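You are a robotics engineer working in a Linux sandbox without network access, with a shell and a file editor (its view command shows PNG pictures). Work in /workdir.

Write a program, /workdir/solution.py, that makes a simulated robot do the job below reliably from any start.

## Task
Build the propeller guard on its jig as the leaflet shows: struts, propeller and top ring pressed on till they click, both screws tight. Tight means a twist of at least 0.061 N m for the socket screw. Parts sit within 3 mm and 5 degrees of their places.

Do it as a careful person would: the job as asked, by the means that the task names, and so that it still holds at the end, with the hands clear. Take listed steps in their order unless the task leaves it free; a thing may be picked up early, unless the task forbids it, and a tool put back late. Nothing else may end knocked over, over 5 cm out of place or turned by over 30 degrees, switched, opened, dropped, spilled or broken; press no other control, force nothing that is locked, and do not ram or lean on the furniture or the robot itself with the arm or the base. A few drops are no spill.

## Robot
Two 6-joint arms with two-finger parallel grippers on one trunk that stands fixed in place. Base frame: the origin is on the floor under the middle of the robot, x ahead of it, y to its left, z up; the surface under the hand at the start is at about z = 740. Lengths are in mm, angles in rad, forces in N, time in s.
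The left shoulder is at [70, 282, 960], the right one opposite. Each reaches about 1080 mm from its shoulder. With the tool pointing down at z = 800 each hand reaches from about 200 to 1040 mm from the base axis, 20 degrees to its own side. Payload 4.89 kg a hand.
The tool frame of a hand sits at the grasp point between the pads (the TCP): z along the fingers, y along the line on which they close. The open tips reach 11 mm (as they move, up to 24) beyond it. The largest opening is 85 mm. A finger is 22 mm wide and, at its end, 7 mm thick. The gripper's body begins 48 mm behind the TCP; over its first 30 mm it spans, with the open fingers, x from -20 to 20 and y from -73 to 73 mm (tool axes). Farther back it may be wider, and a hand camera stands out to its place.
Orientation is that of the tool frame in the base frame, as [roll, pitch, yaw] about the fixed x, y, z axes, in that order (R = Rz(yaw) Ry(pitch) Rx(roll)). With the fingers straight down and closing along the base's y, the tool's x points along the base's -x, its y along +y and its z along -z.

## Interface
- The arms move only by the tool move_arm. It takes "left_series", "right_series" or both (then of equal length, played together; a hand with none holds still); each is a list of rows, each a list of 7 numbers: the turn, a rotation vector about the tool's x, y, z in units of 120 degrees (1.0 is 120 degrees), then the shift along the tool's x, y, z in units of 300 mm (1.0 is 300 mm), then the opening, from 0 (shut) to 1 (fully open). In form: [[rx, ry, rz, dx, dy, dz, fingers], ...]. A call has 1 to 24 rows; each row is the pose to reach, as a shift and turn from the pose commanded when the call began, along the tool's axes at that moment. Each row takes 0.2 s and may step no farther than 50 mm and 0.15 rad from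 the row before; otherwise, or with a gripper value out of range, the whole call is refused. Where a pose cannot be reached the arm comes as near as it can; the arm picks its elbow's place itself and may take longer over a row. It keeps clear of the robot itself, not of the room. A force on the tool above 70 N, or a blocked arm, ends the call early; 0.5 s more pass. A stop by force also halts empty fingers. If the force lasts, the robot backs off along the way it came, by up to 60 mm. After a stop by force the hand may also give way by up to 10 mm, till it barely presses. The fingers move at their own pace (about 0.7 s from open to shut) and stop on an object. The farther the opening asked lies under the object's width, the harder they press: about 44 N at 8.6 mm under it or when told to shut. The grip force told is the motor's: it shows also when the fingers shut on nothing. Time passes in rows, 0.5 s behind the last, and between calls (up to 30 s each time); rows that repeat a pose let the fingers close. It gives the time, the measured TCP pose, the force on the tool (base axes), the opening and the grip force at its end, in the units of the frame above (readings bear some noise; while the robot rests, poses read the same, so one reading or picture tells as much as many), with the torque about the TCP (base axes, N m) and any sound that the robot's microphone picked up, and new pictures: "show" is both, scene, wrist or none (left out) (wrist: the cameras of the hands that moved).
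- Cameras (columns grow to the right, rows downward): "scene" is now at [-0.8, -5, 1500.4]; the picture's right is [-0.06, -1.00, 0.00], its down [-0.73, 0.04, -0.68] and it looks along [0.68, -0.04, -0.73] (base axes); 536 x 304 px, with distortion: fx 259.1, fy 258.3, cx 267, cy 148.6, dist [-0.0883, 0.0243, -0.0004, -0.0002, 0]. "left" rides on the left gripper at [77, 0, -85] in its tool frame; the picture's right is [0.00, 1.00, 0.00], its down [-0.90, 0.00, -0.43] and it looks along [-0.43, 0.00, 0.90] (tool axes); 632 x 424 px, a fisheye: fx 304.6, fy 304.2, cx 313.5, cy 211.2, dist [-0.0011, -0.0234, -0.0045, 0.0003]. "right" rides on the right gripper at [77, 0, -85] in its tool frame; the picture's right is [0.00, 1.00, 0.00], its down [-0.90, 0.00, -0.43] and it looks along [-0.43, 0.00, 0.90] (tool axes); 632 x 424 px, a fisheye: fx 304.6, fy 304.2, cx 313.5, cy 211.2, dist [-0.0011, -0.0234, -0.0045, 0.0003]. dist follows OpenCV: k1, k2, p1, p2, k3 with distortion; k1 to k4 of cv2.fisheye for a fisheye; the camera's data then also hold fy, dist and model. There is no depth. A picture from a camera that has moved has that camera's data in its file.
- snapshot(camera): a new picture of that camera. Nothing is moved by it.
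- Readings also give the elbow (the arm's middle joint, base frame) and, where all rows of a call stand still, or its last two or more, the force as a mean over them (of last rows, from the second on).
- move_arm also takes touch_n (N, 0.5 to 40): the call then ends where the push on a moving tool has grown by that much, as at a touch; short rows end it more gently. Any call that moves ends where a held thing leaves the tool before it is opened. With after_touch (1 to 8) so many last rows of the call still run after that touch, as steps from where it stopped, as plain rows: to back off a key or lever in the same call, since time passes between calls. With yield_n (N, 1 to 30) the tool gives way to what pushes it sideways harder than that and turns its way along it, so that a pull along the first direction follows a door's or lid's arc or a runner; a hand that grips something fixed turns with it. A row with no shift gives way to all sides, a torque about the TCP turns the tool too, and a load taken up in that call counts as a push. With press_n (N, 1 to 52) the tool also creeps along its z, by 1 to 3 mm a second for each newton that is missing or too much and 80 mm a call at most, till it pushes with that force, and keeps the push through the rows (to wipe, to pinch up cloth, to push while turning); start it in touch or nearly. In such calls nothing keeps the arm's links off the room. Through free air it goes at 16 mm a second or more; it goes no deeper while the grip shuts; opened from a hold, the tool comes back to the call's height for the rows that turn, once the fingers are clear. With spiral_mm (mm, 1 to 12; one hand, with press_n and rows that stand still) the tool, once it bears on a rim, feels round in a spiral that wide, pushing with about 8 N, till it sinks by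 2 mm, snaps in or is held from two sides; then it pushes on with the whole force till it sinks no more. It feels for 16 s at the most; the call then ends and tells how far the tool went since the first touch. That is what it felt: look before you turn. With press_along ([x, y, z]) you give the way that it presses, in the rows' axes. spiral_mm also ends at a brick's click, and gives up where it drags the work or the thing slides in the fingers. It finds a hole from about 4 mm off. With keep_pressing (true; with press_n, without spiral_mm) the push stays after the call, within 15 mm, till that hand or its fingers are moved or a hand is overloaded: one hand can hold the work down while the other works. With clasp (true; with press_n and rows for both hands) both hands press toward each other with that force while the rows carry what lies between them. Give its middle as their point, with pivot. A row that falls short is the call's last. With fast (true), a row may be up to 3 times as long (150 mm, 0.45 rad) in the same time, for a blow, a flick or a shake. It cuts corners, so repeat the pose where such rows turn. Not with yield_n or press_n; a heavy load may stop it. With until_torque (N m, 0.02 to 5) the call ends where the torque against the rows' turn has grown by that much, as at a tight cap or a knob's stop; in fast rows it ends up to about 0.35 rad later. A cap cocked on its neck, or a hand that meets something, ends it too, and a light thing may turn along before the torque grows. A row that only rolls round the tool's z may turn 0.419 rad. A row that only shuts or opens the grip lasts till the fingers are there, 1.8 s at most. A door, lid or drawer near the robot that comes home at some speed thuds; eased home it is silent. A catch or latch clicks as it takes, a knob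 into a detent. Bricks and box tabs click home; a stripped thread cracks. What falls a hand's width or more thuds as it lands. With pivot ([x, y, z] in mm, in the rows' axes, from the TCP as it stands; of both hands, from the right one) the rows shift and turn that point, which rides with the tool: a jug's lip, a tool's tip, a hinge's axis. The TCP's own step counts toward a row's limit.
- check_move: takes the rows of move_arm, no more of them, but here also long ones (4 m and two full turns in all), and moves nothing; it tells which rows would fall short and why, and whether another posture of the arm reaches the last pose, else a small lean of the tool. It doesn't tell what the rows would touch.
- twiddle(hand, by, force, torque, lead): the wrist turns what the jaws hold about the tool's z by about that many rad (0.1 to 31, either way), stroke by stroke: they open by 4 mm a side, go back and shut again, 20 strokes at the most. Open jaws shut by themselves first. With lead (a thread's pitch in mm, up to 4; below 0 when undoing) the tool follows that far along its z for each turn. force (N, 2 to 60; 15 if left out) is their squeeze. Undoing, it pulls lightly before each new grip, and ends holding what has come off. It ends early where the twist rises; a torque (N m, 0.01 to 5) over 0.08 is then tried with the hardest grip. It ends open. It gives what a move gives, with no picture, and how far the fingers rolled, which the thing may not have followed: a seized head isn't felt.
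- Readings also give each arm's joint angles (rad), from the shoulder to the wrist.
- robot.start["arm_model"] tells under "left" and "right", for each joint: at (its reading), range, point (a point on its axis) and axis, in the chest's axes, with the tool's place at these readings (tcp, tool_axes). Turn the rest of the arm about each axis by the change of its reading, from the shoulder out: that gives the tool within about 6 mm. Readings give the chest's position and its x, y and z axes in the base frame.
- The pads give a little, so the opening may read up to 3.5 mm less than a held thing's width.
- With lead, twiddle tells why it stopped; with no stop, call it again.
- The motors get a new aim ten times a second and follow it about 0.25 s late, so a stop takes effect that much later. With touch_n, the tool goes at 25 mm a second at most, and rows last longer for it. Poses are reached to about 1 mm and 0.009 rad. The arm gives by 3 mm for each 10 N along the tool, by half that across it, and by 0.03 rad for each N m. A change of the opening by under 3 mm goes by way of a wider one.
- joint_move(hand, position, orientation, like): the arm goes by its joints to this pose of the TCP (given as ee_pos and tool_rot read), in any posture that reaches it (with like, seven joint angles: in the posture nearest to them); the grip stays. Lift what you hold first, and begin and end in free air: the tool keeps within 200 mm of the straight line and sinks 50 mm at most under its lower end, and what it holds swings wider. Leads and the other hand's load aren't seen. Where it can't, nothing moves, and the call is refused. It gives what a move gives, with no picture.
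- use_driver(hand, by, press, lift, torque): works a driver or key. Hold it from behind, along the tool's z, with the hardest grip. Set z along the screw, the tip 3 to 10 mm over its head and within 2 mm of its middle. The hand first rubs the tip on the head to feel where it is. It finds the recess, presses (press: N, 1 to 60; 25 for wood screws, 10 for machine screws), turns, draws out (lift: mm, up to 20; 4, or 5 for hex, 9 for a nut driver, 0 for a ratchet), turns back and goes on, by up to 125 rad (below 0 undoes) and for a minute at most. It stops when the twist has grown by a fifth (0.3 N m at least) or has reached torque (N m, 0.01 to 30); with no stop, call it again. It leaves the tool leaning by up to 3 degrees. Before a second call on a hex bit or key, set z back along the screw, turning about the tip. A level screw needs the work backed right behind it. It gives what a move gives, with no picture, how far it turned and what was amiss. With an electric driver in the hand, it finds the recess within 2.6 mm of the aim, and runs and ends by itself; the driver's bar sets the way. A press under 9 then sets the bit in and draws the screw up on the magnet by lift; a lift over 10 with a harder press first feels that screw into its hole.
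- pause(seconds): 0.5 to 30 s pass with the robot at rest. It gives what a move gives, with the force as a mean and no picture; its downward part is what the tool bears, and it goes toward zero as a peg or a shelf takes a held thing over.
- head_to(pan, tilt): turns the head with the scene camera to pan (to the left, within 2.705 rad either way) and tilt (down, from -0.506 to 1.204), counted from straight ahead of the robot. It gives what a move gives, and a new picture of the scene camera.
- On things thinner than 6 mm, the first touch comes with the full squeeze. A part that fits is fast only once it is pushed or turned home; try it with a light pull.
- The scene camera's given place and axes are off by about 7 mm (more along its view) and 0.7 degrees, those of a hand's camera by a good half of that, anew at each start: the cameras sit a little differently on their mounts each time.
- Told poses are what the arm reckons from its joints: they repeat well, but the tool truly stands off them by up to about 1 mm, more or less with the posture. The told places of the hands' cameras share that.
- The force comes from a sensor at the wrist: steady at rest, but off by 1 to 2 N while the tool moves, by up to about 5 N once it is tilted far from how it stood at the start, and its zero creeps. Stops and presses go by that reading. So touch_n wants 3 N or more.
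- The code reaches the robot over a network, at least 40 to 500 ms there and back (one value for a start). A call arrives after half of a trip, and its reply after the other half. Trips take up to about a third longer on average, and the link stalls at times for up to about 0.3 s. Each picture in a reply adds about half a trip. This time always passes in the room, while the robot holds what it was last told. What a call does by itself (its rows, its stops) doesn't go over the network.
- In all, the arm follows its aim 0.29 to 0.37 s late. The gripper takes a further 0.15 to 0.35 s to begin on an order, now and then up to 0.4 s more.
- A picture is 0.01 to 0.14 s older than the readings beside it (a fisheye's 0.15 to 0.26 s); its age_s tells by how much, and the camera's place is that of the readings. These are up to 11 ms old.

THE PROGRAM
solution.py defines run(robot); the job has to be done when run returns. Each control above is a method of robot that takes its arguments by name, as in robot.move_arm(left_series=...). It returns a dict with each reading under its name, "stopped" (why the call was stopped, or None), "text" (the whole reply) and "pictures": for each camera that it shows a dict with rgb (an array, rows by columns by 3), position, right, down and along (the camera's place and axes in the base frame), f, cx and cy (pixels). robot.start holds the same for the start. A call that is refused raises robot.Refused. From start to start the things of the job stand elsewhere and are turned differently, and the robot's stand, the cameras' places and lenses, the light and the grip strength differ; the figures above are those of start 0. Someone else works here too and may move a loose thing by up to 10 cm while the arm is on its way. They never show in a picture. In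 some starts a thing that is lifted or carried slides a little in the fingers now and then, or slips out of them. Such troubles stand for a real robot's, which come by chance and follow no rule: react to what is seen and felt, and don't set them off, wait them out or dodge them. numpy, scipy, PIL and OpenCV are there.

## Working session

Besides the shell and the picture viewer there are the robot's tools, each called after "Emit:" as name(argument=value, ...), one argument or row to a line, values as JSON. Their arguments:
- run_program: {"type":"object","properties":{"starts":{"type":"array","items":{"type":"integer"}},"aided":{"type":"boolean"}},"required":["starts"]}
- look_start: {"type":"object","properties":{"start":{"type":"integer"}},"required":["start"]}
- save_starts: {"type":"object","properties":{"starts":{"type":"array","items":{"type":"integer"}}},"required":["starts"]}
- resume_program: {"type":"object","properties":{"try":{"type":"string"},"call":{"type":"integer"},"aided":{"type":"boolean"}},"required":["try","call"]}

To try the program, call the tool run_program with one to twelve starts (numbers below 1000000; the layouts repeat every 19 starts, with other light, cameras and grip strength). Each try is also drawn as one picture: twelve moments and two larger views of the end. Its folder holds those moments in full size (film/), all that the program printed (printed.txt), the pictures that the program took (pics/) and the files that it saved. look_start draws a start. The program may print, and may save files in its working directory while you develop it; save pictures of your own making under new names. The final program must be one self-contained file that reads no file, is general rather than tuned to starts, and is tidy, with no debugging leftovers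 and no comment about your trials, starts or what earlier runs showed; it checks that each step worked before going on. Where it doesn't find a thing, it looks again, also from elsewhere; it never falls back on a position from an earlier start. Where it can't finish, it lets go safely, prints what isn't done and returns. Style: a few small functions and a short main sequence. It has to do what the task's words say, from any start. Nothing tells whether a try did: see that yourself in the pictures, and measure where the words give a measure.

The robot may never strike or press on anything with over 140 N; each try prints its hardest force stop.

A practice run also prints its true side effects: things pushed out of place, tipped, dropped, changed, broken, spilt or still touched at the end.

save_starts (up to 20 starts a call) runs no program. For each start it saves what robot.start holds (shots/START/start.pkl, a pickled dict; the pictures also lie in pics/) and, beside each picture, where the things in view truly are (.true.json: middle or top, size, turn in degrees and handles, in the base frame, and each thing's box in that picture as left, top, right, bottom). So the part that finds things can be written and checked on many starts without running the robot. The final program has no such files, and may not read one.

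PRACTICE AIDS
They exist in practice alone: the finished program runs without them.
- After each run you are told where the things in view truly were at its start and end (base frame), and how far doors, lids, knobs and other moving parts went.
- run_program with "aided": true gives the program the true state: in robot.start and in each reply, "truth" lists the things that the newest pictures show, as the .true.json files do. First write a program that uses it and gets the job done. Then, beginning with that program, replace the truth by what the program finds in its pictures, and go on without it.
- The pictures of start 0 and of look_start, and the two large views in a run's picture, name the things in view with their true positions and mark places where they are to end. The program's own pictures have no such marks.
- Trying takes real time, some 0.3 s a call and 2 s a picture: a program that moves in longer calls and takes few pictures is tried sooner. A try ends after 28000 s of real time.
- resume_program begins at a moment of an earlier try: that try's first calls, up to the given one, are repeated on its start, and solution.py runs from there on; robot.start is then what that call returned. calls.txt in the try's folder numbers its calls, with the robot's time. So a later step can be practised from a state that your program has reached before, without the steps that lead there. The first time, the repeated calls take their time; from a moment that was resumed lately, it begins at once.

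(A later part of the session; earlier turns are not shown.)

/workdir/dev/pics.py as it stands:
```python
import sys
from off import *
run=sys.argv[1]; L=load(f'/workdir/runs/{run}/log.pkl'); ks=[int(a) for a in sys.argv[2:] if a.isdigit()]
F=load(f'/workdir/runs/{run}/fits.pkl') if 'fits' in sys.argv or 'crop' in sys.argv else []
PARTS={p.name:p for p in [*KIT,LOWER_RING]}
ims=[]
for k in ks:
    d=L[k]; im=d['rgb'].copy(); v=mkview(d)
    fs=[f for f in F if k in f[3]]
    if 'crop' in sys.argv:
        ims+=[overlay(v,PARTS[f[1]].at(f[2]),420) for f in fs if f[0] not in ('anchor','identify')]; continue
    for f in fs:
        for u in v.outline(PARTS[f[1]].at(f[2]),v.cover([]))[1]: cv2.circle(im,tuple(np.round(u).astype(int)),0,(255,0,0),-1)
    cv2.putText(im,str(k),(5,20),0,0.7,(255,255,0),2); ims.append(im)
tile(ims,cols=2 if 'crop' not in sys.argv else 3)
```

Emit:
run_program(
  starts=[57,60,66,67,68,69],
  aided=true,
)

```text
start 57: the program ran to its end; ended at 1877 s after 702 calls; force stops 0; side effects: none; picture: runs/040_start57/film.png
truly, at the start (base frame, mm): spoked middle ring middle [789.0, 328.0, 751.0], turned -94.0 degrees; carbon arm tube middle [587.0, 20.0, 760.0], turned -90.0 degrees; motor clamp middle [585.0, -216.0, 761.0], turned -101.0 degrees; guard strut middle [593.0, 408.0, 802.0], turned -90.0 degrees; guard strut middle [593.0, 362.0, 802.0], turned -90.0 degrees; guard strut middle [593.0, 317.0, 802.0], turned -90.0 degrees; guard strut middle [593.0, 272.0, 802.0], turned -90.0 degrees; guard strut middle [593.0, 227.0, 802.0], turned -90.0 degrees; guard strut middle [593.0, 182.0, 802.0], turned -90.0 degrees; socket screw middle [777.0, 171.0, 750.0], turned 120.0 degrees; white propeller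 middle [850.0, -388.0, 755.0], turned 113.0 degrees; top guard ring middle [790.0, -344.0, 747.0], turned -81.0 degrees; red hex key middle [885.0, -172.0, 797.0], turned -90.0 degrees; lower guard ring middle [763.0, 0.0, 754.0], turned -90.0 degrees
truly, at the end (base frame, mm): spoked middle ring middle [763.0, 1.0, 802.0], turned -90.0 degrees; carbon arm tube middle [763.0, -65.0, 805.0], turned -90.0 degrees; motor clamp middle [763.0, 1.0, 827.0], turned -90.0 degrees; guard strut middle [713.0, 88.0, 807.0], turned -117.0 degrees; guard strut middle [814.0, 88.0, 807.0], turned -115.0 degrees; guard strut middle [662.0, 0.0, 807.0], turned -116.0 degrees; guard strut middle [864.0, 0.0, 807.0], turned -118.0 degrees; guard strut middle [713.0, -87.0, 807.0], turned -123.0 degrees; guard strut middle [814.0, -87.0, 807.0], turned -119.0 degrees; white propeller middle [864.0, -384.0, 750.0], turned 113.0 degrees; top guard ring middle [790.0, -344.0, 747.0], turned -81.0 degrees
Trying again: the middle ring does not go in
Trying again: the hex key does not sit right
Trying again: the fingers missed the propeller
Trying again: the propeller is not where it was
Trying again: the propeller is not where it was
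Trying again: the propeller is not where it was
Trying again: the propeller is not where it was
Giving up, as too many mishaps. Not done: fit the propeller, fit the top ring, press the top ring on

start 60: the program ran to its end; ended at 1956 s after 666 calls; force stops 0; side effects: none; picture: runs/040_start60/film.png
truly, at the start (base frame, mm): spoked middle ring middle [735.0, 184.0, 751.0], turned -89.0 degrees; carbon arm tube middle [623.0, -67.0, 750.0], turned -91.0 degrees; motor clamp middle [628.0, -268.0, 761.0], turned 164.0 degrees; guard strut middle [593.0, 308.0, 802.0], turned -90.0 degrees; guard strut middle [593.0, 262.0, 802.0], turned -90.0 degrees; guard strut middle [593.0, 217.0, 802.0], turned -90.0 degrees; guard strut middle [593.0, 172.0, 802.0], turned -90.0 degrees; guard strut middle [593.0, 127.0, 802.0], turned -90.0 degrees; guard strut middle [593.0, 82.0, 802.0], turned -90.0 degrees; socket screw middle [899.0, 189.0, 750.0], turned -175.0 degrees; socket screw middle [677.0, 54.0, 750.0], turned -118.0 degrees; white propeller middle [763.0, -463.0, 748.0], turned 117.0 degrees; top guard ring middle [787.0, -476.0, 747.0], turned -69.0 degrees; lower guard ring middle [763.0, -100.0, 754.0], turned -90.0 degrees; red hex key middle [885.0, -272.0, 797.0], turned -90.0 degrees
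truly, at the end (base frame, mm): spoked middle ring middle [763.0, -101.0, 802.0], turned -90.0 degrees; carbon arm tube middle [763.0, -167.0, 805.0], turned -90.0 degrees; motor clamp middle [763.0, -100.0, 827.0], turned 90.0 degrees; guard strut middle [713.0, -13.0, 807.0], turned -114.0 degrees; guard strut middle [814.0, -13.0, 807.0], turned -120.0 degrees; guard strut middle [662.0, -100.0, 807.0], turned -123.0 degrees; guard strut middle [864.0, -100.0, 807.0], turned -119.0 degrees; guard strut middle [713.0, -188.0, 807.0], turned -121.0 degrees; guard strut middle [814.0, -188.0, 807.0], turned -121.0 degrees; socket screw middle [734.0, -101.0, 815.0], turned 176.0 degrees; socket screw middle [792.0, -100.0, 814.0], turned -168.0 degrees; white propeller middle [763.0, -463.0, 748.0], turned 117.0 degrees; top guard ring middle [787.0, -476.0, 747.0], turned -69.0 degrees
Trying again: a screw does not get tight
Giving up, as no hex key can be found and taken. Not done: tighten the screw, tighten the screw, put the key back, fit the propeller, fit the top ring, press the top ring on

start 66: the program ran to its end; ended at 1512 s after 593 calls; force stops 0; side effects: none; picture: runs/040_start66/film.png
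truly, at the start (base frame, mm): spoked middle ring middle [673.0, 339.0, 751.0], turned -8.0 degrees; carbon arm tube middle [487.0, 20.0, 760.0], turned -90.0 degrees; motor clamp middle [480.0, -144.0, 761.0], turned 154.0 degrees; guard strut middle [493.0, 408.0, 802.0], turned -90.0 degrees; guard strut middle [493.0, 362.0, 802.0], turned -90.0 degrees; guard strut middle [493.0, 317.0, 802.0], turned -90.0 degrees; guard strut middle [493.0, 272.0, 802.0], turned -90.0 degrees; guard strut middle [493.0, 227.0, 802.0], turned -90.0 degrees; guard strut middle [493.0, 182.0, 802.0], turned -90.0 degrees; socket screw middle [633.0, 182.0, 750.0], turned -70.0 degrees; socket screw middle [638.0, -166.0, 750.0], turned 64.0 degrees; white propeller middle [614.0, -378.0, 749.0], turned 22.0 degrees; top guard ring middle [669.0, -346.0, 747.0], turned -94.0 degrees; red hex key middle [785.0, -172.0, 797.0], turned -90.0 degrees; lower guard ring middle [663.0, 0.0, 754.0], turned -90.0 degrees; leaflet middle [923.0, -46.0, 873.0], turned -87.0 degrees
truly, at the end (base frame, mm): spoked middle ring middle [664.0, 1.0, 802.0], turned -90.0 degrees; carbon arm tube middle [664.0, -65.0, 805.0], turned -90.0 degrees; motor clamp middle [663.0, 0.0, 827.0], turned 90.0 degrees; guard strut middle [613.0, 88.0, 807.0], turned -124.0 degrees; guard strut middle [714.0, 88.0, 807.0], turned -125.0 degrees; guard strut middle [562.0, 0.0, 807.0], turned -109.0 degrees; guard strut middle [764.0, 0.0, 807.0], turned -120.0 degrees; guard strut middle [613.0, -87.0, 807.0], turned -134.0 degrees; guard strut middle [714.0, -87.0, 807.0], turned -119.0 degrees; socket screw middle [693.0, 1.0, 812.0], turned 170.0 degrees; socket screw middle [635.0, 0.0, 812.0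], turned 36.0 degrees; white propeller middle [663.0, 0.0, 848.0], turned 90.0 degrees; top guard ring middle [663.0, 0.0, 859.0], turned -90.0 degrees
Trying again: the screw is not where it was
Trying again: the hex key does not sit right

start 67: the program ran to its end; ended at 1551 s after 501 calls; force stops 0; side effects: none; picture: runs/040_start67/film.png
truly, at the start (base frame, mm): spoked middle ring middle [650.0, 270.0, 751.0], turned -89.0 degrees; carbon arm tube middle [437.0, -30.0, 760.0], turned -90.0 degrees; motor clamp middle [441.0, -231.0, 761.0], turned 24.0 degrees; guard strut middle [443.0, 358.0, 802.0], turned -90.0 degrees; guard strut middle [443.0, 313.0, 802.0], turned -90.0 degrees; guard strut middle [443.0, 268.0, 802.0], turned -90.0 degrees; guard strut middle [443.0, 223.0, 802.0], turned -90.0 degrees; guard strut middle [443.0, 178.0, 802.0], turned -90.0 degrees; guard strut middle [443.0, 133.0, 802.0], turned -90.0 degrees; socket screw middle [515.0, 158.0, 750.0], turned -13.0 degrees; socket screw middle [653.0, 112.0, 750.0], turned 6.0 degrees; white propeller middle [566.0, -406.0, 749.0], turned 63.0 degrees; top guard ring middle [634.0, -404.0, 747.0], turned -109.0 degrees; lower guard ring middle [613.0, -50.0, 754.0], turned -90.0 degrees; red hex key middle [735.0, -222.0, 797.0], turned -90.0 degrees; leaflet middle [888.0, -48.0, 873.0], turned -90.0 degrees
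truly, at the end (base frame, mm): spoked middle ring middle [614.0, -50.0, 802.0], turned -90.0 degrees; carbon arm tube middle [614.0, -115.0, 805.0], turned -90.0 degrees; motor clamp middle [614.0, -49.0, 827.0], turned 90.0 degrees; guard strut middle [563.0, 38.0, 807.0], turned -110.0 degrees; guard strut middle [664.0, 38.0, 807.0], turned -121.0 degrees; guard strut middle [512.0, -50.0, 807.0], turned -110.0 degrees; guard strut middle [714.0, -50.0, 807.0], turned -115.0 degrees; guard strut middle [563.0, -137.0, 807.0], turned -114.0 degrees; guard strut middle [664.0, -137.0, 807.0], turned -124.0 degrees; socket screw middle [585.0, -50.0, 812.0], turned -51.0 degrees; socket screw middle [643.0, -50.0, 812.0], turned -58.0 degrees; white propeller middle [614.0, -49.0, 848.0], turned 90.0 degrees; top guard ring middle [613.0, -50.0, 859.0], turned -90.0 degrees

start 68: the program ran to its end; ended at 1488 s after 548 calls; force stops 0; side effects: none; picture: runs/040_start68/film.png
truly, at the start (base frame, mm): spoked middle ring middle [677.0, 207.0, 751.0], turned -104.0 degrees; carbon arm tube middle [454.0, -68.0, 750.0], turned 77.0 degrees; motor clamp middle [493.0, -228.0, 761.0], turned 58.0 degrees; guard strut middle [493.0, 308.0, 802.0], turned -90.0 degrees; guard strut middle [493.0, 262.0, 802.0], turned -90.0 degrees; guard strut middle [493.0, 217.0, 802.0], turned -90.0 degrees; guard strut middle [493.0, 172.0, 802.0], turned -90.0 degrees; guard strut middle [493.0, 127.0, 802.0], turned -90.0 degrees; guard strut middle [493.0, 82.0, 802.0], turned -90.0 degrees; white propeller middle [578.0, -528.0, 748.0], turned 115.0 degrees; top guard ring middle [682.0, -455.0, 747.0], turned -97.0 degrees; lower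 guard ring middle [663.0, -100.0, 754.0], turned -90.0 degrees; red hex key middle [785.0, -272.0, 797.0], turned -90.0 degrees
truly, at the end (base frame, mm): spoked middle ring middle [663.0, -100.0, 802.0], turned -90.0 degrees; carbon arm tube middle [663.0, -166.0, 805.0], turned -90.0 degrees; motor clamp middle [663.0, -100.0, 827.0], turned 90.0 degrees; guard strut middle [612.0, -13.0, 807.0], turned -115.0 degrees; guard strut middle [713.0, -13.0, 807.0], turned -125.0 degrees; guard strut middle [562.0, -100.0, 807.0], turned -120.0 degrees; guard strut middle [764.0, -100.0, 807.0], turned -124.0 degrees; guard strut middle [612.0, -188.0, 807.0], turned -115.0 degrees; guard strut middle [713.0, -188.0, 807.0], turned -135.0 degrees; socket screw middle [692.0, -100.0, 812.0], turned -7.0 degrees; socket screw middle [634.0, -100.0, 812.0], turned 7.0 degrees; white propeller middle [663.0, -100.0, 848.0], turned 90.0 degrees; top guard ring middle [663.0, -100.0, 859.0], turned -90.0 degrees

start 69: the program ran to its end; ended at 1627 s after 548 calls; force stops 0; side effects: none; picture: runs/040_start69/film.png
truly, at the start (base frame, mm): spoked middle ring middle [829.0, 394.0, 751.0], turned -102.0 degrees; carbon arm tube middle [587.0, 70.0, 760.0], turned -90.0 degrees; motor clamp middle [583.0, -97.0, 761.0], turned 90.0 degrees; guard strut middle [593.0, 458.0, 802.0], turned -90.0 degrees; guard strut middle [593.0, 413.0, 802.0], turned -90.0 degrees; guard strut middle [593.0, 368.0, 802.0], turned -90.0 degrees; guard strut middle [593.0, 323.0, 802.0], turned -90.0 degrees; guard strut middle [593.0, 278.0, 802.0], turned -90.0 degrees; guard strut middle [593.0, 233.0, 802.0], turned -90.0 degrees; socket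 screw middle [545.0, 215.0, 750.0], turned 104.0 degrees; white propeller middle [813.0, -317.0, 751.0], turned -26.0 degrees; top guard ring middle [726.0, -274.0, 747.0], turned -73.0 degrees; lower guard ring middle [763.0, 50.0, 754.0], turned -90.0 degrees; red hex key middle [885.0, -122.0, 797.0], turned -90.0 degrees
truly, at the end (base frame, mm): spoked middle ring middle [763.0, 51.0, 802.0], turned -90.0 degrees; carbon arm tube middle [763.0, -17.0, 805.0], turned -90.0 degrees; motor clamp middle [763.0, 51.0, 827.0], turned 90.0 degrees; guard strut middle [712.0, 138.0, 807.0], turned -115.0 degrees; guard strut middle [813.0, 138.0, 807.0], turned -118.0 degrees; guard strut middle [662.0, 51.0, 807.0], turned -116.0 degrees; guard strut middle [864.0, 51.0, 807.0], turned -122.0 degrees; guard strut middle [712.0, -37.0, 807.0], turned -105.0 degrees; guard strut middle [813.0, -37.0, 807.0], turned -119.0 degrees; socket screw middle [781.0, 239.0, 750.0], turned -90.0 degrees; socket screw middle [792.0, 51.0, 815.0], turned 60.0 degrees; white propeller middle [813.0, -317.0, 751.0], turned -26.0 degrees; top guard ring middle [726.0, -274.0, 747.0], turned -73.0 degrees
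Trying again: the screw does not sit right
Trying again: the screw does not go in
Trying again: the screw does not go in
Trying again: the screw does not go in
Trying again: the screw does not go in
Giving up, as too many mishaps. Not done: fit the screw, fit the screw, tighten the screw, tighten the screw, put the key back, fit the propeller, fit the top ring, press the top ring on
```

```bash
cd /workdir; sort -k2 -n /tmp/mon.log | tail -2; sort -k3 -n /tmp/mon.log | tail -1; cut -c1-190 runs/040_start57/notes.txt | grep -v -E "strut|confirm|  out|anchor" | sed -n 1,140p
```

```text
[5] calibrate left [762.45  -0.13 748.5 ] -0.22 [0.97 0.98 0.98 0.98 0.97]
[18] calibrate right [762.61   1.2  748.5 ] -2.75 [0.98 0.97 0.98 0.99 0.96]
[26] cradle -7.33
[26] cradle -1.68
[26] cradle -1.05
[26] cradle 6.98
[26] cradle 6.59
[26] STATE 1 42
[30] STATE 2 65
[34] STATE 3 88
[38] STATE 4 111
[42] STATE 5 137
[46] STATE 6 160
[50] STATE 7 183
[52] cradle -0.72
[52] cradle -0.52
[52] cradle -1.08
[52]    spot middle ring [788.1  327.69 748.16] 0.09 0.81 2
[52] plan middle ring left 0.3 (0, 0, 9) 0 0.09 0.0
[53] take middle ring [788.6 327.8 748.3] 0.92 [0.51 0.05 0.15]
[53] grip middle ring 72.0 [ 0.2 -0.7  1.2] [-0.22 -0.   -0.34]
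[54] held middle ring [762.5   1.3 881. ] 0.88 0.88 0.89 [0.31 0.28 0.5 ] [ 0.61 -0.23  3.18]
[54] touch middle ring True 61.8 [ 0.  -0.3  0. ] 
[55] held middle ring [762.7  -0.4 860.2] 0.9 0.9 0.91 [0.28 0.29 0.58] [-0.19 -0.48  2.97]
[56] held middle ring [762.4   1.8 881.7] 0.89 0.89 0.89 [0.28 0.28 0.55] [ 0.08 -0.69  3.02]
[56] touch middle ring True 62.35 [1.6 0.  1.8] 
[57] held middle ring [761.7   0.  860.8] 0.9 0.9 0.91 [0.29 0.3  0.55] [ 0.1  -0.44  2.93]
[58] held middle ring [762.8   0.9 882. ] 0.89 0.89 0.89 [0.28 0.28 0.54] [ 0.39 -0.57  3.07]
[58] touch middle ring True 62.36 [1.  0.5 2.2] 
[59] held middle ring [764.   -0.1 860.9] 0.9 0.9 0.91 [0.29 0.29 0.54] [ 0.14 -0.6   2.88]
[60] held middle ring [762.9   1.2 881.5] 0.88 0.88 0.89 [0.28 0.29 0.52] [ 0.61 -0.67  3.  ]
[60] touch middle ring True 61.18 [ 1.1 -0.8 -0.4] 
[61] held middle ring [762.3   0.8 859.9] 0.9 0.9 0.9 [0.27 0.29 0.58] [-0.05 -0.68  2.78]
[62] held middle ring [762.2   1.7 882.6] 0.88 0.88 0.88 [0.27 0.28 0.55] [ 0.47 -0.92  2.94]
[62] touch middle ring True 62.55 [ 0.4 -1.5  2.6] 
[63] held middle ring [761.8   1.1 861.1] 0.9 0.9 0.91 [0.36 0.28 0.47] [0.86 0.75 2.57]
[63] TROUBLE the middle ring does not go in
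[65] cradle -0.79
[65] cradle -1.09
[65] cradle -0.5
[65]    spot middle ring [788.9  326.73 747.97] 0.16 0.81 2
[65] plan middle ring left 0.38 (0, 0, 9) 0 0.16 0.0
[66] take middle ring [788.7 326.6 748.4] 0.94 [-0.24 -0.14  0.42]
[66] grip middle ring 72.0 [ 0.2 -0.2  1.6] [-0.03  0.13 -0.39]
[67] held middle ring [762.5   0.9 881.1] 0.9 0.9 0.91 [0.33 0.31 0.57] [-2.56  1.06 -0.7 ]
[67] touch middle ring True 0.43 [0.5 0.3 0.8] 
[69] shows middle ring [762.6   0.1 799. ] 0.73 [ 0.02 -1.14  0.53] [-1.46 -1.41  4.87]
[69] STATE 8 260
[71]    spot tube [586.97  19.79 759.72] 89.85 0.73 2
[71] plan tube left 2.14 (0, 0, -15) -90 0.15 0.0
[72] take tube [587.4  19.6 759.7] 0.84 [ 0.41 -0.16 -0.06]
[72] grip tube 15.7 [0.6 0.1 1.7] [-0.21  0.14  0.03]
[73] held tube [762.5 -64.7 826.1] 0.86 0.69 0.84 [-0.17 -0.02  4.29] [ 0.01 -0.23 -2.86]
[73] touch tube True -4.08 [0.2 0.1 2. ] 
[75] shows tube [763.1 -65.4 805.8] 0.85 [ 0.72 -0.57  0.83] [-2.3   0.29  4.16]
[75] STATE 9 286
[77]    spot motor clamp [ 584.07 -215.87  761.39] 0.16 0.65 2
[77] plan motor clamp left 0.04 (0, 0, 23) 0 0.16 0.0
[78] take motor clamp [ 585.1 -216.   761.3] 0.62 [ 1.   -0.12 -0.1 ]
[78] grip motor clamp 34.9 [ 0.5 -0.8  1.8] [ 0.11 -0.14 -0.03]
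[79] held motor clamp [762.2   1.8 845.7] 0.76 0.76 0.73 [0.32 0.15 0.47] [-0.03  0.22 -2.18]
[79] touch motor clamp True -0.89 [-0.1  0.3  2. ] 
[81] shows motor clamp [763.3   1.  827.3] 0.91 [ 0.76 -0.35  0.03] [6.31 4.19 2.51]
[81] STATE 10 312
[83]    spot screw [ 824.11 -148.24  750.49] 0.03 0.68 2
[83] plan screw right 2.58 (0, 0, 18.5) 0 0.03 0.0
[84] take screw [ 824.7 -148.7  750.5] 0.91 [ 0.6  -0.42  0.05]
[84] grip screw 8.0 [ 0.  -0.1 -0.2] [ 0.15 -0.06  0.64]
[85] touch screw True 5.29 [0.1 0.  0.5] 
[87] shows screw [792.4   1.  815.5] 0.64 [ 0.81 -0.13 -0.  ] [0.23 0.06 0.01]
[87] STATE 11 341
[89]    spot screw [776.38 170.49 750.52] 0.03 0.87 2
[89] plan screw left 5.01 (0, 0, 18.5) 0 0.03 0.0
[90] take screw [776.6 170.7 750.5] 1.0 [0.2  0.21 0.01]
[90] grip screw 8.0 [0.7 0.7 2.2] [-0.02 -0.07 -0.05]
[91] touch screw True 4.41 [0.3 0.5 3.8] 
[93] shows screw [733.8   0.6 815.5] 0.64 [ 0.2  -0.72 -0.05] [ 0.14 -0.13 -0.  ]
[93] STATE key 370
[95]    spot hex key [ 883.11 -171.02  796.52] 0.04 0.68 2
[95] plan hex key right 0.53 (0, 0, 95) 0.0 0.04 0.0
[96] take hex key [ 883.2 -171.7  796.5] 0.53 [ 0.04 -0.61 -0.04]
[96] grip hex key 15.7 [ 0.8 -1.5  0.1] [-0.05 -0.6  -0.29]
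[98] held hex key [ 874.4 -174.4  956.7] 0.71 0.71 0.76 [0.22 0.46 0.58] [  2.97 -22.    -1.95]
[99] held hex key [791.5   0.7 887.2] 0.53 0.53 0.69 [ 0.09  0.12 -0.  ] [ 0.36 -0.24  0.51]
[99]   stroke touch 0.37 end 0.97 twist -0.02 F [ 0.  -0.8  4.5] q6 2.61 slid 0.58 
[100] held hex key [792.4   1.4 887.3] 0.48 0.48 0.67 [ 0.08  0.2  -0.01] [-0.01 -0.19  1.79]
[100]   stroke touch 0.76 end 4.56 twist 0.0 F [-2.2 -0.4  3.5] q6 2.62 slid 0.57 
[101] held hex key [792.7   1.  887.6] 0.55 0.55 0.7 [ 0.08  0.2  -0.26] [-0.18  0.11  1.69]
[101]   stroke touch 1.41 end 4.91 twist 0.0 F [-2.4 -0.5  4.7] q6 2.62 slid 0.32 
[102] held hex key [792.    1.  887.8] 0.51 0.51 0.74 [ 0.01  0.38 -0.4 ] [-0.2  -0.16  1.92]
[102]   stroke touch 1.58 end 5.28 twist 0.04 F [-1.2  0.1  5. ] q6 2.62 slid 0.18 
[103] held hex key [792.7   1.4 887.1] 0.47 0.47 0.67 [ 0.04  0.26 -0.37] [-0.13 -0.17 -0.72]
[103]   stroke touch 2.3 end 5.9 twist -0.02 F [ 0.  -1.   3.8] q6 2.63 slid 0.21 
[104] held hex key [792.6   0.7 887.5] 0.56 0.56 0.64 [ 0.04  0.29 -0.31] [-0.01 -0.18  4.62]
[104] stopped: stopped in row 14 (right hand): the torque grew by the amount asked; the commanded pose is now the measured one
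[104] stopped: stopped in row 3 (right hand): the torque grew by the amount asked; the commanded pose is now the measured one
[104]   stroke touch 3.16 end 6.36 twist 0.17 F [-0.3 -0.3  4.4] q6 2.31 slid 0.26 
[105] held hex key [734.3   0.7 887. ] 0.51 0.51 0.86 [ 0.08  0.12 -0.16] [-0.58 -0.38 -3.66]
[105]   stroke touch 2.11 end 4.41 twist 0.02 F [-0.2 -2.3  4.1] q6 2.64 slid 0.42 
[106] held hex key [734.2   1.  887.7] 0.48 0.48 0.68 [ 0.04  0.33 -0.4 ] [-0.43 -0.35  2.27]
[106]   stroke touch 0.77 end 4.46 twist 0.02 F [ 0.2 -0.1  4.5] q6 2.62 slid 0.18 
[107] held hex key [733.7   0.6 885.2] 0.53 0.4 0.79 [-0.19  0.27  1.9 ] [-0.21  0.19 -4.01]
[107]   stroke touch 4.87 end 7.27 twist -0.01 F [ 0.6 -0.1  3.1] q6 2.63 slid 2.48 
[108] held hex key [734.1   1.2 889.7] 0.39 0.39 0.72 [-0.    0.47 -0.47] [-0.9  -0.58  1.83]
[108]   stroke touch 3.4 end 5.6 twist -0.01 F [ 0.4 -1.5  2.9] q6 2.62 slid 0.11 
[109] held hex key [734.1   2.2 884.8] 0.56 0.42 0.72 [-0.19  0.39  1.85] [-1.07 -0.09 -7.79]
[109]   stroke touch 6.22 end 8.32 twist -0.01 F [ 0.4 -0.3  3.3] q6 2.63 slid 2.42 
[110] held hex key [733.8   1.2 889.8] 0.42 0.42 0.81 [ 0.01  0.37 -0.48] [-1.28 -0.46  0.3 ]
[110] stopped: stopped in row 7 (right hand): the torque grew by the amount asked; the commanded pose is now the measured one
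[110]   stroke touch 5.39 end 6.49 twist 0.14 F [-0.7  0.7  5.4] q6 1.24 slid 0.1 
[111] held hex key [ 884.6 -171.1  810.5] 0.5 0.5 0.52 [ 0.02 -0.06 -0.33] [ 0.4  -0.37  0.73]
[111] touch hex key True -0.24 [ 0.1 -1.   0.6] 
[113] shows hex key [ 882.8 -171.4  797.5] 0.72 [-7.14 -0.23  1.41] [133.03  -0.4   -1.56]
[113] TROUBLE the hex key does not sit right
[117]    spot hex key [ 888.87 -171.69  796.51] 0.04 0.74 4
[119]    spot hex key [ 888.89 -171.53  796.53] 0.03 0.62 2
[119] plan hex key right 1.89 (0, 0, 95) 0.0 0.03 0.0
[120] take hex key [ 888.6 -171.8  796.5] 0.51 [-0.26 -0.22 -0.03]
[120] grip hex key 15.7 [-1.8  0.3  0.1] [-0.05  0.54  0.54]
[122] held hex key [ 875.9 -175.8  956.9] 0.78 0.78 0.79 [ 0.16  0.5  -0.07] [ -9.89 -36.12  -3.7 ]
[123] held hex key [ 882.9 -170.8  811.7] 0.68 0.68 0.71 [ 0.06 -0.05 -0.02] [ 0.58 -0.42  1.11]
[123] touch hex key True -0.51 [0.3 0.5 0.6] 
[125] shows hex key [ 882.6 -170.5  796.7] 0.75 [-1.63  0.75  0.21] [20.62 -2.31  4.14]
[125] STATE 12 540
[127]    spot propeller [ 850.58 -387.8   754.38] 31.64 0.94 2
[127] plan propeller right 0.14 (0, 0, 7) 0.0 1.58 aside
[128] take propeller [ 851.1 -388.2  754.6] 0.84 [ 0.5  -0.44  0.21]
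[128] grip propeller 23.0 [ 0.4 -0.2  0.3] [-0.28 -0.33 -0.08]
[128] TROUBLE the fingers missed the propeller
[130]    spot propeller [ 862.81 -382.88  749.49] 7.72 0.12 2
[130]    spot propeller [ 811.4  -413.47  748.39] 3.31 0.01 2
[132]    spot propeller [ 870.35 -230.45  820.4 ] 79.03 0.11 4
[132]    spot propeller [1003.06 -362.16  756.61] 0.03 0.09 4
[132]    spot propeller [ 863.38 -382.78  751.31] 35.95 0.04 4
[132] inspect failed propeller [ 851.08 -388.23  754.58]
[152]    spot propeller [940.79  13.39 756.53] 0.17 0.21 4
[152]    spot propeller [965.05  68.53 756.61] 0.12 0.21 4
[152]    spot propeller [593.08 121.94 748.6 ] 0.03 0.12 4
[152] inspect failed propeller [762.61   1.2  757.1 ]
[154]    spot propeller [591.28 245.87 760.83] 19.71 0.17 2sort: cannot read: /tmp/mon.log: No such file or directory
sort: cannot read: /tmp/mon.log: No such file or directory
```

```bash
cd /workdir; grep anchor runs/040_start57/notes.txt | cut -c1-150 | head -14;  cut -c1-190 runs/040_start57/notes.txt | sed -n '/^\[154\]/,$p' | head -50; cd dev; python pics.py 040_start57 126 127 128 129 130 131 fits
```

```text
[30] anchor lower ring [762.9   1.1 754.5] 0.95 [ 0.3  -0.14  0.13] [ 1.09  0.25 -1.21]
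[34] anchor lower ring [762.5   0.9 754.4] 0.97 [-0.12 -0.26  0.04] [ 0.44  0.02 -0.48]
[38] anchor lower ring [762.7   1.5 754.4] 1.0 [0.07 0.27 0.07] [ 0.29  0.05 -0.94]
[42] anchor lower ring [762.1   0.2 754.4] 0.95 [-0.5  -1.01  0.01] [-0.11 -0.2   1.81]
[46] anchor lower ring [762.2  -0.3 754.3] 0.98 [-0.46 -1.46 -0.05] [-0.04  0.04  1.34]
[50] anchor lower ring [762.   -0.1 754.4] 0.98 [-0.57 -1.29  0.05] [-0.59 -0.01  1.3 ]
[54] anchor lower ring [762.5   0.  754.4] 0.95 [-0.14 -1.16  0.01] [-0.07  0.13  0.92]
[56] anchor lower ring [762.5  -0.2 754.4] 0.97 [-0.09 -1.39  0.03] [-0.14  0.15  1.19]
[58] anchor lower ring [762.7  -0.1 754.4] 0.99 [ 0.05 -1.31  0.02] [-0.08  0.09  0.53]
[60] anchor lower ring [762.6   0.2 754.4] 0.96 [ 0.04 -1.01  0.01] [-0.07  0.1   0.72]
[62] anchor lower ring [762.3   0.2 754.3] 0.98 [-0.27 -1.03 -0.  ] [-0.08  0.15  0.78]
[67] anchor lower ring [762.2  -0.  754.4] 0.95 [-0.41 -1.24  0.03] [-0.04  0.01  1.78]
[73] anchor middle ring [763.3   0.4 798.7] 0.88 [ 0.68 -0.85  0.24] [-1.28  0.03  4.82]
[79] anchor middle ring [763.    0.4 798.8] 0.95 [ 0.38 -0.83  0.32] [-0.29  0.06  2.99]
[154]    spot propeller [591.28 245.87 760.83] 19.71 0.17 2
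[154]    spot propeller [590.87 276.24 761.74] 22.86 0.11 2
[154]    spot propeller [505.43 250.62 752.5 ] 25.27 0.07 2
[156]    spot propeller [593.45 245.39 758.69] 33.68 0.21 4
[156]    spot propeller [594.03 336.32 762.26] 13.23 0.16 4
[156]    spot propeller [592.19 312.68 756.73] 0.07 0.14 4
[156] inspect failed propeller [593.51 244.75 754.77]
[158]    spot propeller [994.9  252.24 755.3 ] 59.93 0.37 2
[158] rake propeller None
[178]    spot propeller [961.26  65.59 761.24] 35.73 0.32 4
[178]    spot propeller [956.9   21.7  748.63] 0.1 0.24 4
[178]    spot propeller [627.   149.5  756.63] 0.09 0.14 4
[178] inspect failed propeller [762.61   1.2  757.1 ]
[182]    spot propeller [999.25 241.71 748.67] 0.11 0.23 4
[182]    spot propeller [981.73 144.75 750.88] 13.79 0.12 4
[182]    spot propeller [1086.5   329.97  758.07] 32.55 0.11 4
[182] inspect failed propeller [992.71 248.52 755.13]
[184]    spot propeller [595.11 348.53 754.33] 9.3 0.23 2
[184] plan propeller left 10.93 (0, 0, 7) 0.0 9.3 0.0
[185] take propeller [593.8 348.5 754.3] 0.12 [-1.29 -0.08 -0.03]
[185] TROUBLE the propeller is not where it was
[187]    spot propeller [594.14 347.73 751.76] 10.65 0.25 2
[187] plan propeller left 8.0 (0, 0, 11) 0.0 0.06 aside
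[188] take propeller [594.7 348.2 751.8] 0.19 [0.54 0.51 0.02]
[188] TROUBLE the propeller is not where it was
[190]    spot propeller [594.02 349.01 752.31] 13.15 0.23 2
[190] plan propeller left 8.01 (0, 0, 11) 0.0 0.12 aside
[191] take propeller [594.  349.9 752.3] 0.28 [-0.08  0.94  0.02]
[191] TROUBLE the propeller is not where it was
[193]    spot propeller [594.04 348.85 753.45] 18.23 0.25 2
[193] plan propeller left 5.63 (0, 0, 7) 0.0 0.31 aside
[194] take propeller [592.8 348.9 753.4] 0.16 [-1.24  0.02 -0.  ]
[194] TROUBLE the propeller is not where it was
```

View /tmp/m.png

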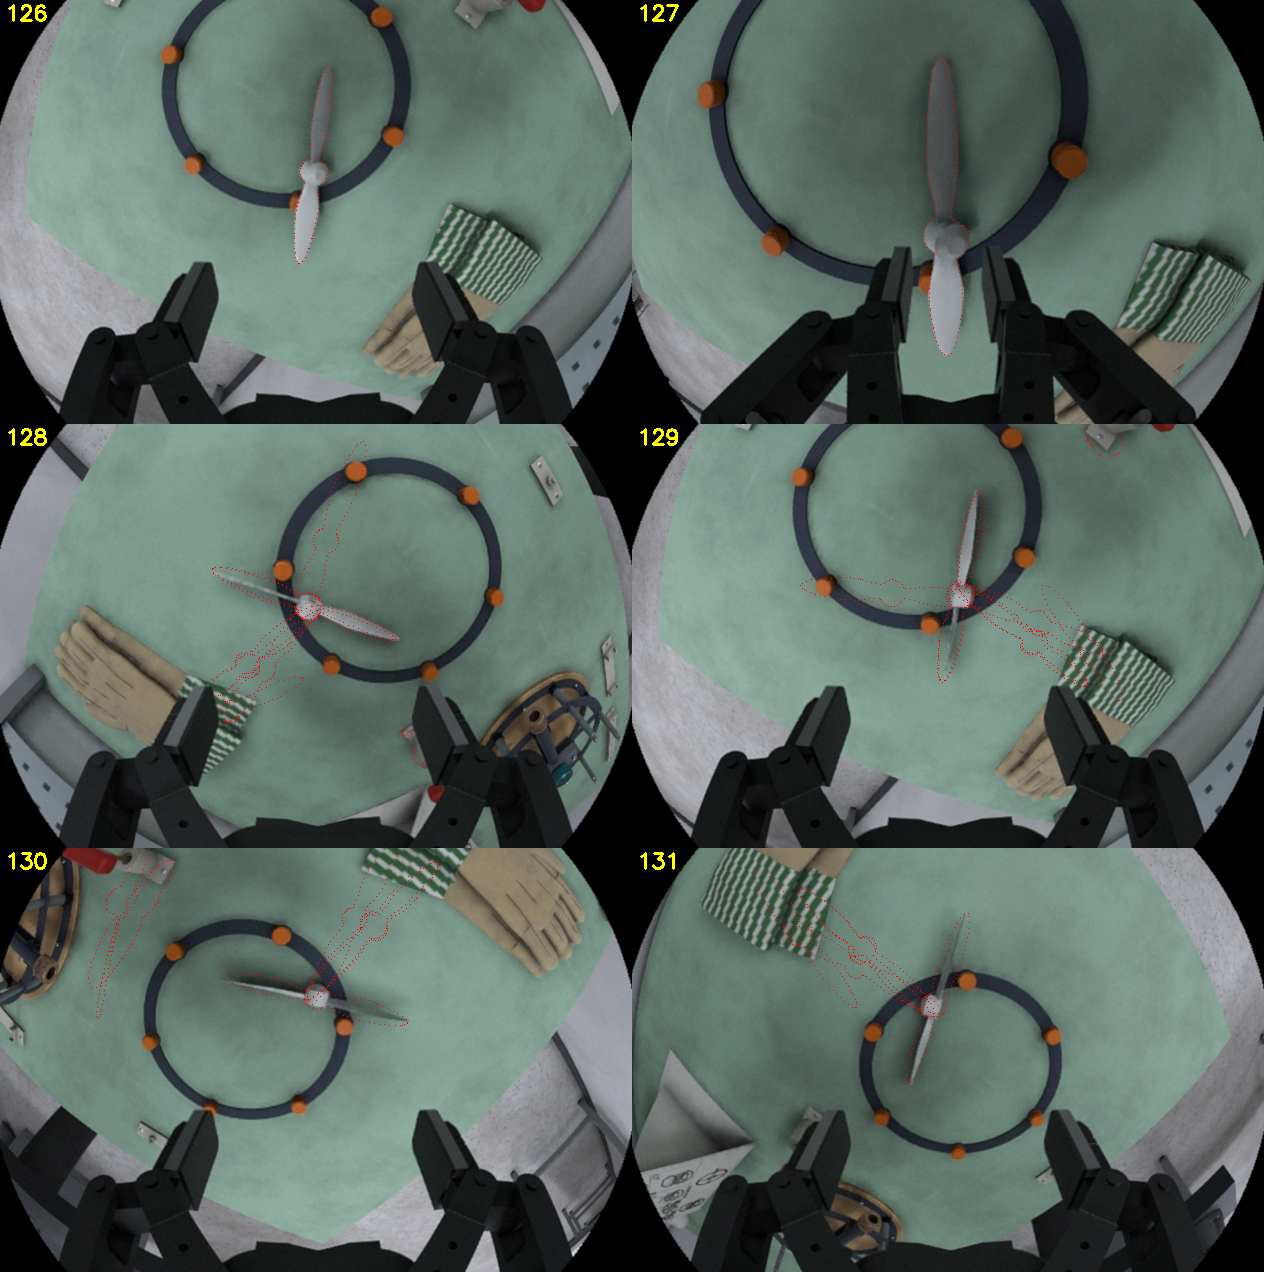

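```bash
cd /workdir; cut -c1-170 runs/040_start60/notes.txt | sed -n '/STATE 7/,$p' | grep -v -E "confirm|  out|cradle|stopped" | head -120
```

```text
[50] STATE 7 185
[52]    spot middle ring [736.11 184.75 747.79] 0.32 0.82 2
[52] plan middle ring left 1.35 (0, 0, 9) 0 0.32 0.0
[53] take middle ring [736.1 184.8 748. ] 0.92 [-0.01  0.04  0.23]
[53] grip middle ring 72.0 [ 0.  -1.1  1.9] [-0.03  0.15 -0.26]
[54] held middle ring [ 762.7 -100.1  881.9] 0.89 0.89 0.9 [-0.01  0.25  0.29] [ 0.95 -0.39  1.8 ]
[54] anchor lower ring [ 763.4 -100.   754.3] 0.97 [ 0.1   0.06 -0.01] [ 0.01 -0.02 -1.59]
[54] touch middle ring True 0.41 [-0.2 -0.3  3. ] 
[56] shows middle ring [ 763.4 -100.4  798.8] 0.71 [ 0.18 -0.32  0.33] [ 0.53 -6.16 -0.57]
[56] STATE 8 212
[60]    spot tube [623.49 -66.88 750.14] 88.53 0.9 4
[60] plan tube left 5.48 (0, 0, -80) -90 1.47 aside
[61] take tube [623.5 -66.9 750. ] 0.96 [ 0.   -0.06 -0.09]
[61] grip tube 16.1 [ 0.4 -0.8  0. ] [ 0.31 -0.02 -0.15]
[63]    spot tube [714.09 156.99 749.31] 88.27 0.73 2
[63] plan tube right 2.44 (0, 0, -15) -90 1.73 0.0
[64] take tube [713.9 157.4 749.5] 0.8 [-0.19  0.45  0.18]
[64] grip tube 15.6 [ 0.7 -0.1  1.5] [ 0.51 -0.01  0.05]
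[65] held tube [ 764.1 -165.4  831.4] 0.65 0.65 0.6 [-0.15  0.39 -0.2 ] [-0.01 -0.01 -1.58]
[65] anchor middle ring [ 763.5 -100.8  798.9] 0.91 [ 0.2  -0.77  0.39] [-0.76  0.56  1.38]
[65] touch tube True -0.12 [0.  0.2 1.8] 
[67] shows tube [ 762.7 -167.3  805.9] 0.76 [-0.52 -1.3   0.88] [ 0.17  4.52 -0.11]
[67] STATE 9 270
[69]    spot motor clamp [ 627.79 -268.16  761.42] 0.15 0.66 2
[69] plan motor clamp right 0.3 (0, 0, 23) 0 0.15 0.0
[70] take motor clamp [ 627.6 -267.6  761.5] 0.64 [-0.15  0.58  0.11]
[70] grip motor clamp 34.8 [-0.1  0.4  1.1] [-0.02 -0.11  0.03]
[71] held motor clamp [764.  -99.4 846.6] 0.74 0.74 0.76 [0.19 0.5  0.08] [-0.11  0.32  2.94]
[71] anchor middle ring [ 763.4 -100.2  798.8] 0.97 [ 0.1  -0.2   0.26] [-0.25  0.47 -1.07]
[71] touch motor clamp True 0.1 [ 0.4 -0.1  1.8] 
[73] shows motor clamp [ 763.3 -100.8  827.5] 0.84 [-0.01 -0.93  0.27] [ 6.73  2.56 -7.34]
[73] STATE 10 297
[75]    spot screw [677.06  53.87 750.51] 0.03 0.68 2
[75] plan screw right 2.61 (0, 0, 18.5) 0 0.03 0.0
[76] take screw [677.5  54.1 750.5] 0.91 [0.41 0.23 0.04]
[76] grip screw 7.9 [ 0.4 -0.2  1.2] [ 0.25 -0.1  -0.25]
[77] anchor middle ring [ 763.5 -100.3  798.7] 0.94 [ 0.23 -0.31  0.18] [-0.21 -0.27 -0.25]
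[77] touch screw True 4.39 [0.  0.1 2.1] 
[79] shows screw [ 792.4 -100.7  815.5] 0.63 [ 0.07 -0.68 -0.02] [ 0.41 -0.25  0.02]
[79] STATE 11 323
[81]    spot screw [898.98 189.55 750.47] 0.03 0.71 2
[81] plan screw left 5.52 (0, 0, 18.5) 0 0.03 0.0
[82] take screw [898.8 189.2 750.5] 0.87 [-0.21 -0.38 -0.01]
[82] grip screw 7.9 [ 0.8 -1.6 -0.5] [-0.52 -0.47  0.26]
[83] anchor middle ring [ 763.3 -100.6  798.6] 0.9 [-0.04 -0.52  0.14] [ 0.27 -0.26 -2.32]
[83] touch screw True 12.2 [-0.2 -0.8  0.7] 
[85] shows screw [ 734.1 -100.   815.4] 0.72 [-0.21  0.   -0.08] [ 0.08 -0.39  0.01]
[85] STATE key 353
[87]    spot hex key [ 883.66 -271.86  796.52] 0.01 0.7 2
[87] plan hex key right 0.24 (0, 0, 95) 0.0 0.01 0.0
[88] take hex key [ 883.4 -272.   796.5] 0.51 [-0.27 -0.08 -0.01]
[88] grip hex key 16.1 [ 1.5 -0.1  1. ] [-0.45 -0.46 -0.25]
[90] held hex key [ 886.2 -273.   954.6] 0.81 0.63 0.73 [-0.08  0.48  2.07] [  5.02 -52.46   3.42]
[91] held hex key [ 791.3 -101.   888.1] 0.61 0.61 0.76 [ 0.07  0.29 -0.14] [-0.65 -0.15  3.07]
[91] anchor middle ring [ 762.9 -100.4  798.6] 0.94 [-0.4  -0.36  0.07] [-0.05  0.11 -2.69]
[91]   stroke touch 1.72 end 10.12 twist 0.02 F [-0.4  2.6  3. ] q6 2.62 slid 1.93 
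[92] held hex key [ 792.2 -100.6  887.9] 0.59 0.59 0.78 [ 0.03  0.21 -0.14] [ 0.   -0.24  3.04]
[92] anchor middle ring [ 763.6 -100.8  798.6] 0.93 [ 0.33 -0.77  0.09] [ 0.03  0.07 -0.1 ]
[92]   stroke touch 8.42 end 8.42 twist 0.04 F [-0.6 -0.3  0.3] q6 -2.6 slid 1.93 
[93] held hex key [ 792.5 -101.   887.2] 0.66 0.66 0.83 [ 0.06  0.26 -0.13] [-0.5  -0.16  3.06]
[93] anchor middle ring [ 763.4 -100.8  798.6] 0.94 [ 0.06 -0.78  0.08] [-0.01  0.07 -0.94]
[93]   stroke touch 8.63 end 8.63 twist 0.01 F [-0.1 -0.2  0.9] q6 -2.6 slid 1.93 
[94] held hex key [792.7 -99.7 887.8] 0.61 0.61 0.79 [ 0.04  0.31 -0.13] [-1.12 -0.16  2.62]
[94] anchor middle ring [ 763.4 -100.7  798.6] 0.93 [ 0.08 -0.67  0.08] [ 0.09  0.1  -0.57]
[94]   stroke touch 1.83 end 10.03 twist 0.0 F [1.  0.4 0.9] q6 2.62 slid 1.94 
[95] held hex key [792.7 -99.2 886.9] 0.63 0.63 0.79 [ 0.04  0.26 -0.18] [-0.5  -0.21  3.22]
[95] anchor middle ring [763.6 -99.8 798.5] 0.91 [0.3  0.24 0.04] [ 0.26 -0.06 -0.4 ]
[95]   stroke touch 8.49 end 8.49 twist 0.01 F [0.3 0.  0.4] q6 -2.6 slid 1.89 
[96] held hex key [ 792.  -100.2  887.3] 0.71 0.71 0.79 [ 0.04  0.3  -0.14] [-0.86  0.    3.16]
[96] anchor middle ring [ 763.5 -100.1  798.6] 0.91 [ 0.2  -0.06  0.09] [ 0.14  0.06 -0.13]
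[96]   stroke touch 8.53 end 8.53 twist 0.02 F [ 1.  -0.1  0.5] q6 -2.6 slid 1.93 
[97] held hex key [ 791.8 -101.5  887.5] 0.63 0.63 0.78 [ 0.07  0.29 -0.14] [-0.41 -0.32  4.25]
[97] anchor middle ring [762.9 -99.7 798.6] 0.93 [-0.45  0.29  0.1 ] [0.1  0.13 1.95]
[97]   stroke touch 8.72 end 8.72 twist 0.01 F [0.  0.3 0.7] q6 -2.6 slid 1.93 
[99] held hex key [ 885.3 -272.9  954.7] 0.97 0.97 0.88 [ 0.01  0.07 -0.23] [-6.27  4.99 -1.48]
[100] held hex key [ 792.1 -100.3  887.1] 0.71 0.71 0.93 [ 0.06  0.1  -0.08] [ 0.47 -0.18  4.32]
[100] anchor middle ring [762.7 -99.9 798.6] 0.91 [-0.59  0.18  0.1 ] [0.13 0.09 0.64]
[100]   stroke touch 5.26 end 10.06 twist 0.01 F [-0.4  2.1  2.6] q6 2.62 slid 1.76 
[101] held hex key [ 792.3 -100.1  887.7] 0.55 0.55 0.75 [ 0.05  0.05 -0.11] [ 1.26 -0.19  4.88]
[101] anchor middle ring [ 763.8 -100.9  798.6] 0.95 [ 0.44 -0.87  0.06] [-0.05  0.   -1.37]
[101]   stroke touch 8.53 end 8.53 twist 0.01 F [ 0.6 -0.4  0.2] q6 -2.6 slid 1.73 
[102] held hex key [ 793.  -100.8  886.8] 0.64 0.64 0.81 [ 0.11  0.08 -0.02] [ 0.11 -0.22  3.45]
[102] anchor middle ring [ 763.5 -100.6  798.6] 0.93 [ 0.14 -0.57  0.09] [ 0.1   0.07 -1.2 ]
[102]   stroke touch 9.22 end 9.22 twist 0.02 F [0.5 0.  0.7] q6 -2.6 slid 1.83 
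[103] held hex key [ 792.4 -100.   888.4] 0.58 0.58 0.75 [ 0.05  0.14 -0.16] [-0.31 -0.1   1.98]
[103] anchor middle ring [ 763.5 -101.   798.6] 0.93 [ 0.16 -0.94  0.09] [ 0.    0.12 -0.23]
[103]   stroke touch 8.48 end 8.48 twist 0.02 F [0.5 0.  0.5] q6 -2.61 slid 1.68 
[104] held hex key [ 791.6 -100.3  887.3] 0.53 0.53 0.74 [ 0.04  0.11 -0.19] [ 0.22 -0.11  2.91]
[104] anchor middle ring [ 763.1 -100.5  798.6] 0.94 [-0.25 -0.51  0.05] [ 0.1   0.   -0.54]
[104]   stroke touch 1.65 end 9.86 twist 0.01 F [-0.6  1.   3.2] q6 2.61 slid 1.65 
[105] held hex key [791.5 -99.9 887.7] 0.65 0.65 0.75 [ 0.05  0.14 -0.2 ] [-0.31 -0.47  3.13]
[105] anchor middle ring [ 763.2 -100.9  798.6] 0.94 [-0.07 -0.84  0.08] [-0.07  0.04 -2.06]
[105]   stroke touch 1.65 end 10.15 twist 0.01 F [-0.2  2.2  2.6] q6 2.62 slid 1.65 
[106] held hex key [ 791.5 -100.   887.7] 0.64 0.64 0.76 [ 0.09  0.07 -0.14] [ 0.49 -0.15  4.39]
[106] anchor middle ring [ 763.6 -101.   798.6] 0.92 [ 0.25 -0.93  0.08] [ 0.01  0.1  -1.17]
[106]   stroke touch 1.8 end 10.0 twist 0.02 F [-1.7  1.7  3.3] q6 2.61 slid 1.7 
[107] held hex key [ 791.6 -100.4  888. ] 0.57 0.57 0.71 [ 0.07  0.05 -0.2 ] [ 1.02 -0.35  4.04]
[107] anchor middle ring [ 763.5 -100.8  798.6] 0.92 [ 0.14 -0.79  0.1 ] [0.06 0.11 0.61]
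[107]   stroke touch 1.94 end 9.94 twist 0.01 F [-0.4  1.5  2.9] q6 2.62 slid 1.64 
[108] held hex key [791.  -99.8 887.5] 0.63 0.63 0.89 [ 0.1  -0.06 -0.03] [ 1.17 -0.28  5.84]
[108] anchor middle ring [ 763.8 -100.8  798.6] 0.93 [ 0.52 -0.75  0.07] [ 0.01  0.03 -0.96]
[108]   stroke touch 2.1 end 10.1 twist 0.03 F [0.4 2.8 3.2] q6 2.62 slid 1.81 
[109] held hex key [ 790.9 -100.6  887.3] 0.62 0.62 0.73 [ 0.02  0.04 -0.27] [ 1.25 -0.24  4.62]
[109] anchor middle ring [ 763.5 -100.7  798.6] 0.92 [ 0.22 -0.68  0.08] [0.04 0.1  0.18]
[109]   stroke touch 1.97 end 9.97 twist -0.01 F [-0.8  0.4  2.5] q6 2.62 slid 1.57 
[110] held hex key [792.  -99.8 887.2] 0.71 0.71 0.87 [ 0.07 -0.02 -0.21] [ 1.13 -0.46  4.38]
[110] anchor middle ring [ 763.8 -100.6  798.5] 0.93 [ 0.47 -0.55  0.04] [ 0.13 -0.11 -0.89]
[110]   stroke touch 2.03 end 10.03 twist 0.02 F [-1.   1.3  3.2] q6 2.62 slid 1.63 
[111] held hex key [ 790.9 -100.   888.1] 0.76 0.76 0.72 [ 0.07 -0.   -0.21] [ 0.99 -0.36  3.99]
[111] anchor middle ring [ 763.6 -100.8  798.6] 0.94 [ 0.24 -0.8   0.08] [-0.    0.07 -1.71]
[111]   stroke touch 2.23 end 9.93 twist 0.0 F [0.4 1.3 2.7] q6 2.62 slid 1.64 
[112] held hex key [ 791.1 -100.5  888.2] 0.61 0.61 0.78 [ 0.06  0.08 -0.37] [-0.3 -0.2  3.3]
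[112] anchor middle ring [ 763.5 -100.6  798.6] 0.91 [ 0.21 -0.58  0.07] [ 0.07  0.04 -1.36]
[112]   stroke touch 2.08 end 9.98 twist 0.01 F [-0.2  2.4  1.5] q6 2.62 slid 1.48 
[113] held hex key [ 791.7 -100.7  887.4] 0.81 0.81 0.78 [ 0.04  0.08 -0.38] [ 0.28 -0.36  3.66]
[113] anchor middle ring [ 763.7 -100.8  798.6] 0.94 [ 0.38 -0.79  0.08] [-0.04  0.1  -0.84]
[113]   stroke touch 8.86 end 8.86 twist -0.01 F [ 0.8 -0.2  0.9] q6 -2.61 slid 1.46 
[114] held hex key [ 792.1 -101.5  888.1] 0.74 0.74 0.76 [ 0.03  0.13 -0.39] [ 0.14 -0.08  2.97]
[114] anchor middle ring [ 762.9 -100.8  798.6] 0.91 [-0.39 -0.75  0.1 ] [-0.02  0.15  0.73]
[114]   stroke touch 8.15 end 8.15 twist 0.01 F [0.1 0.  0.6] q6 -2.61 slid 1.45 
```

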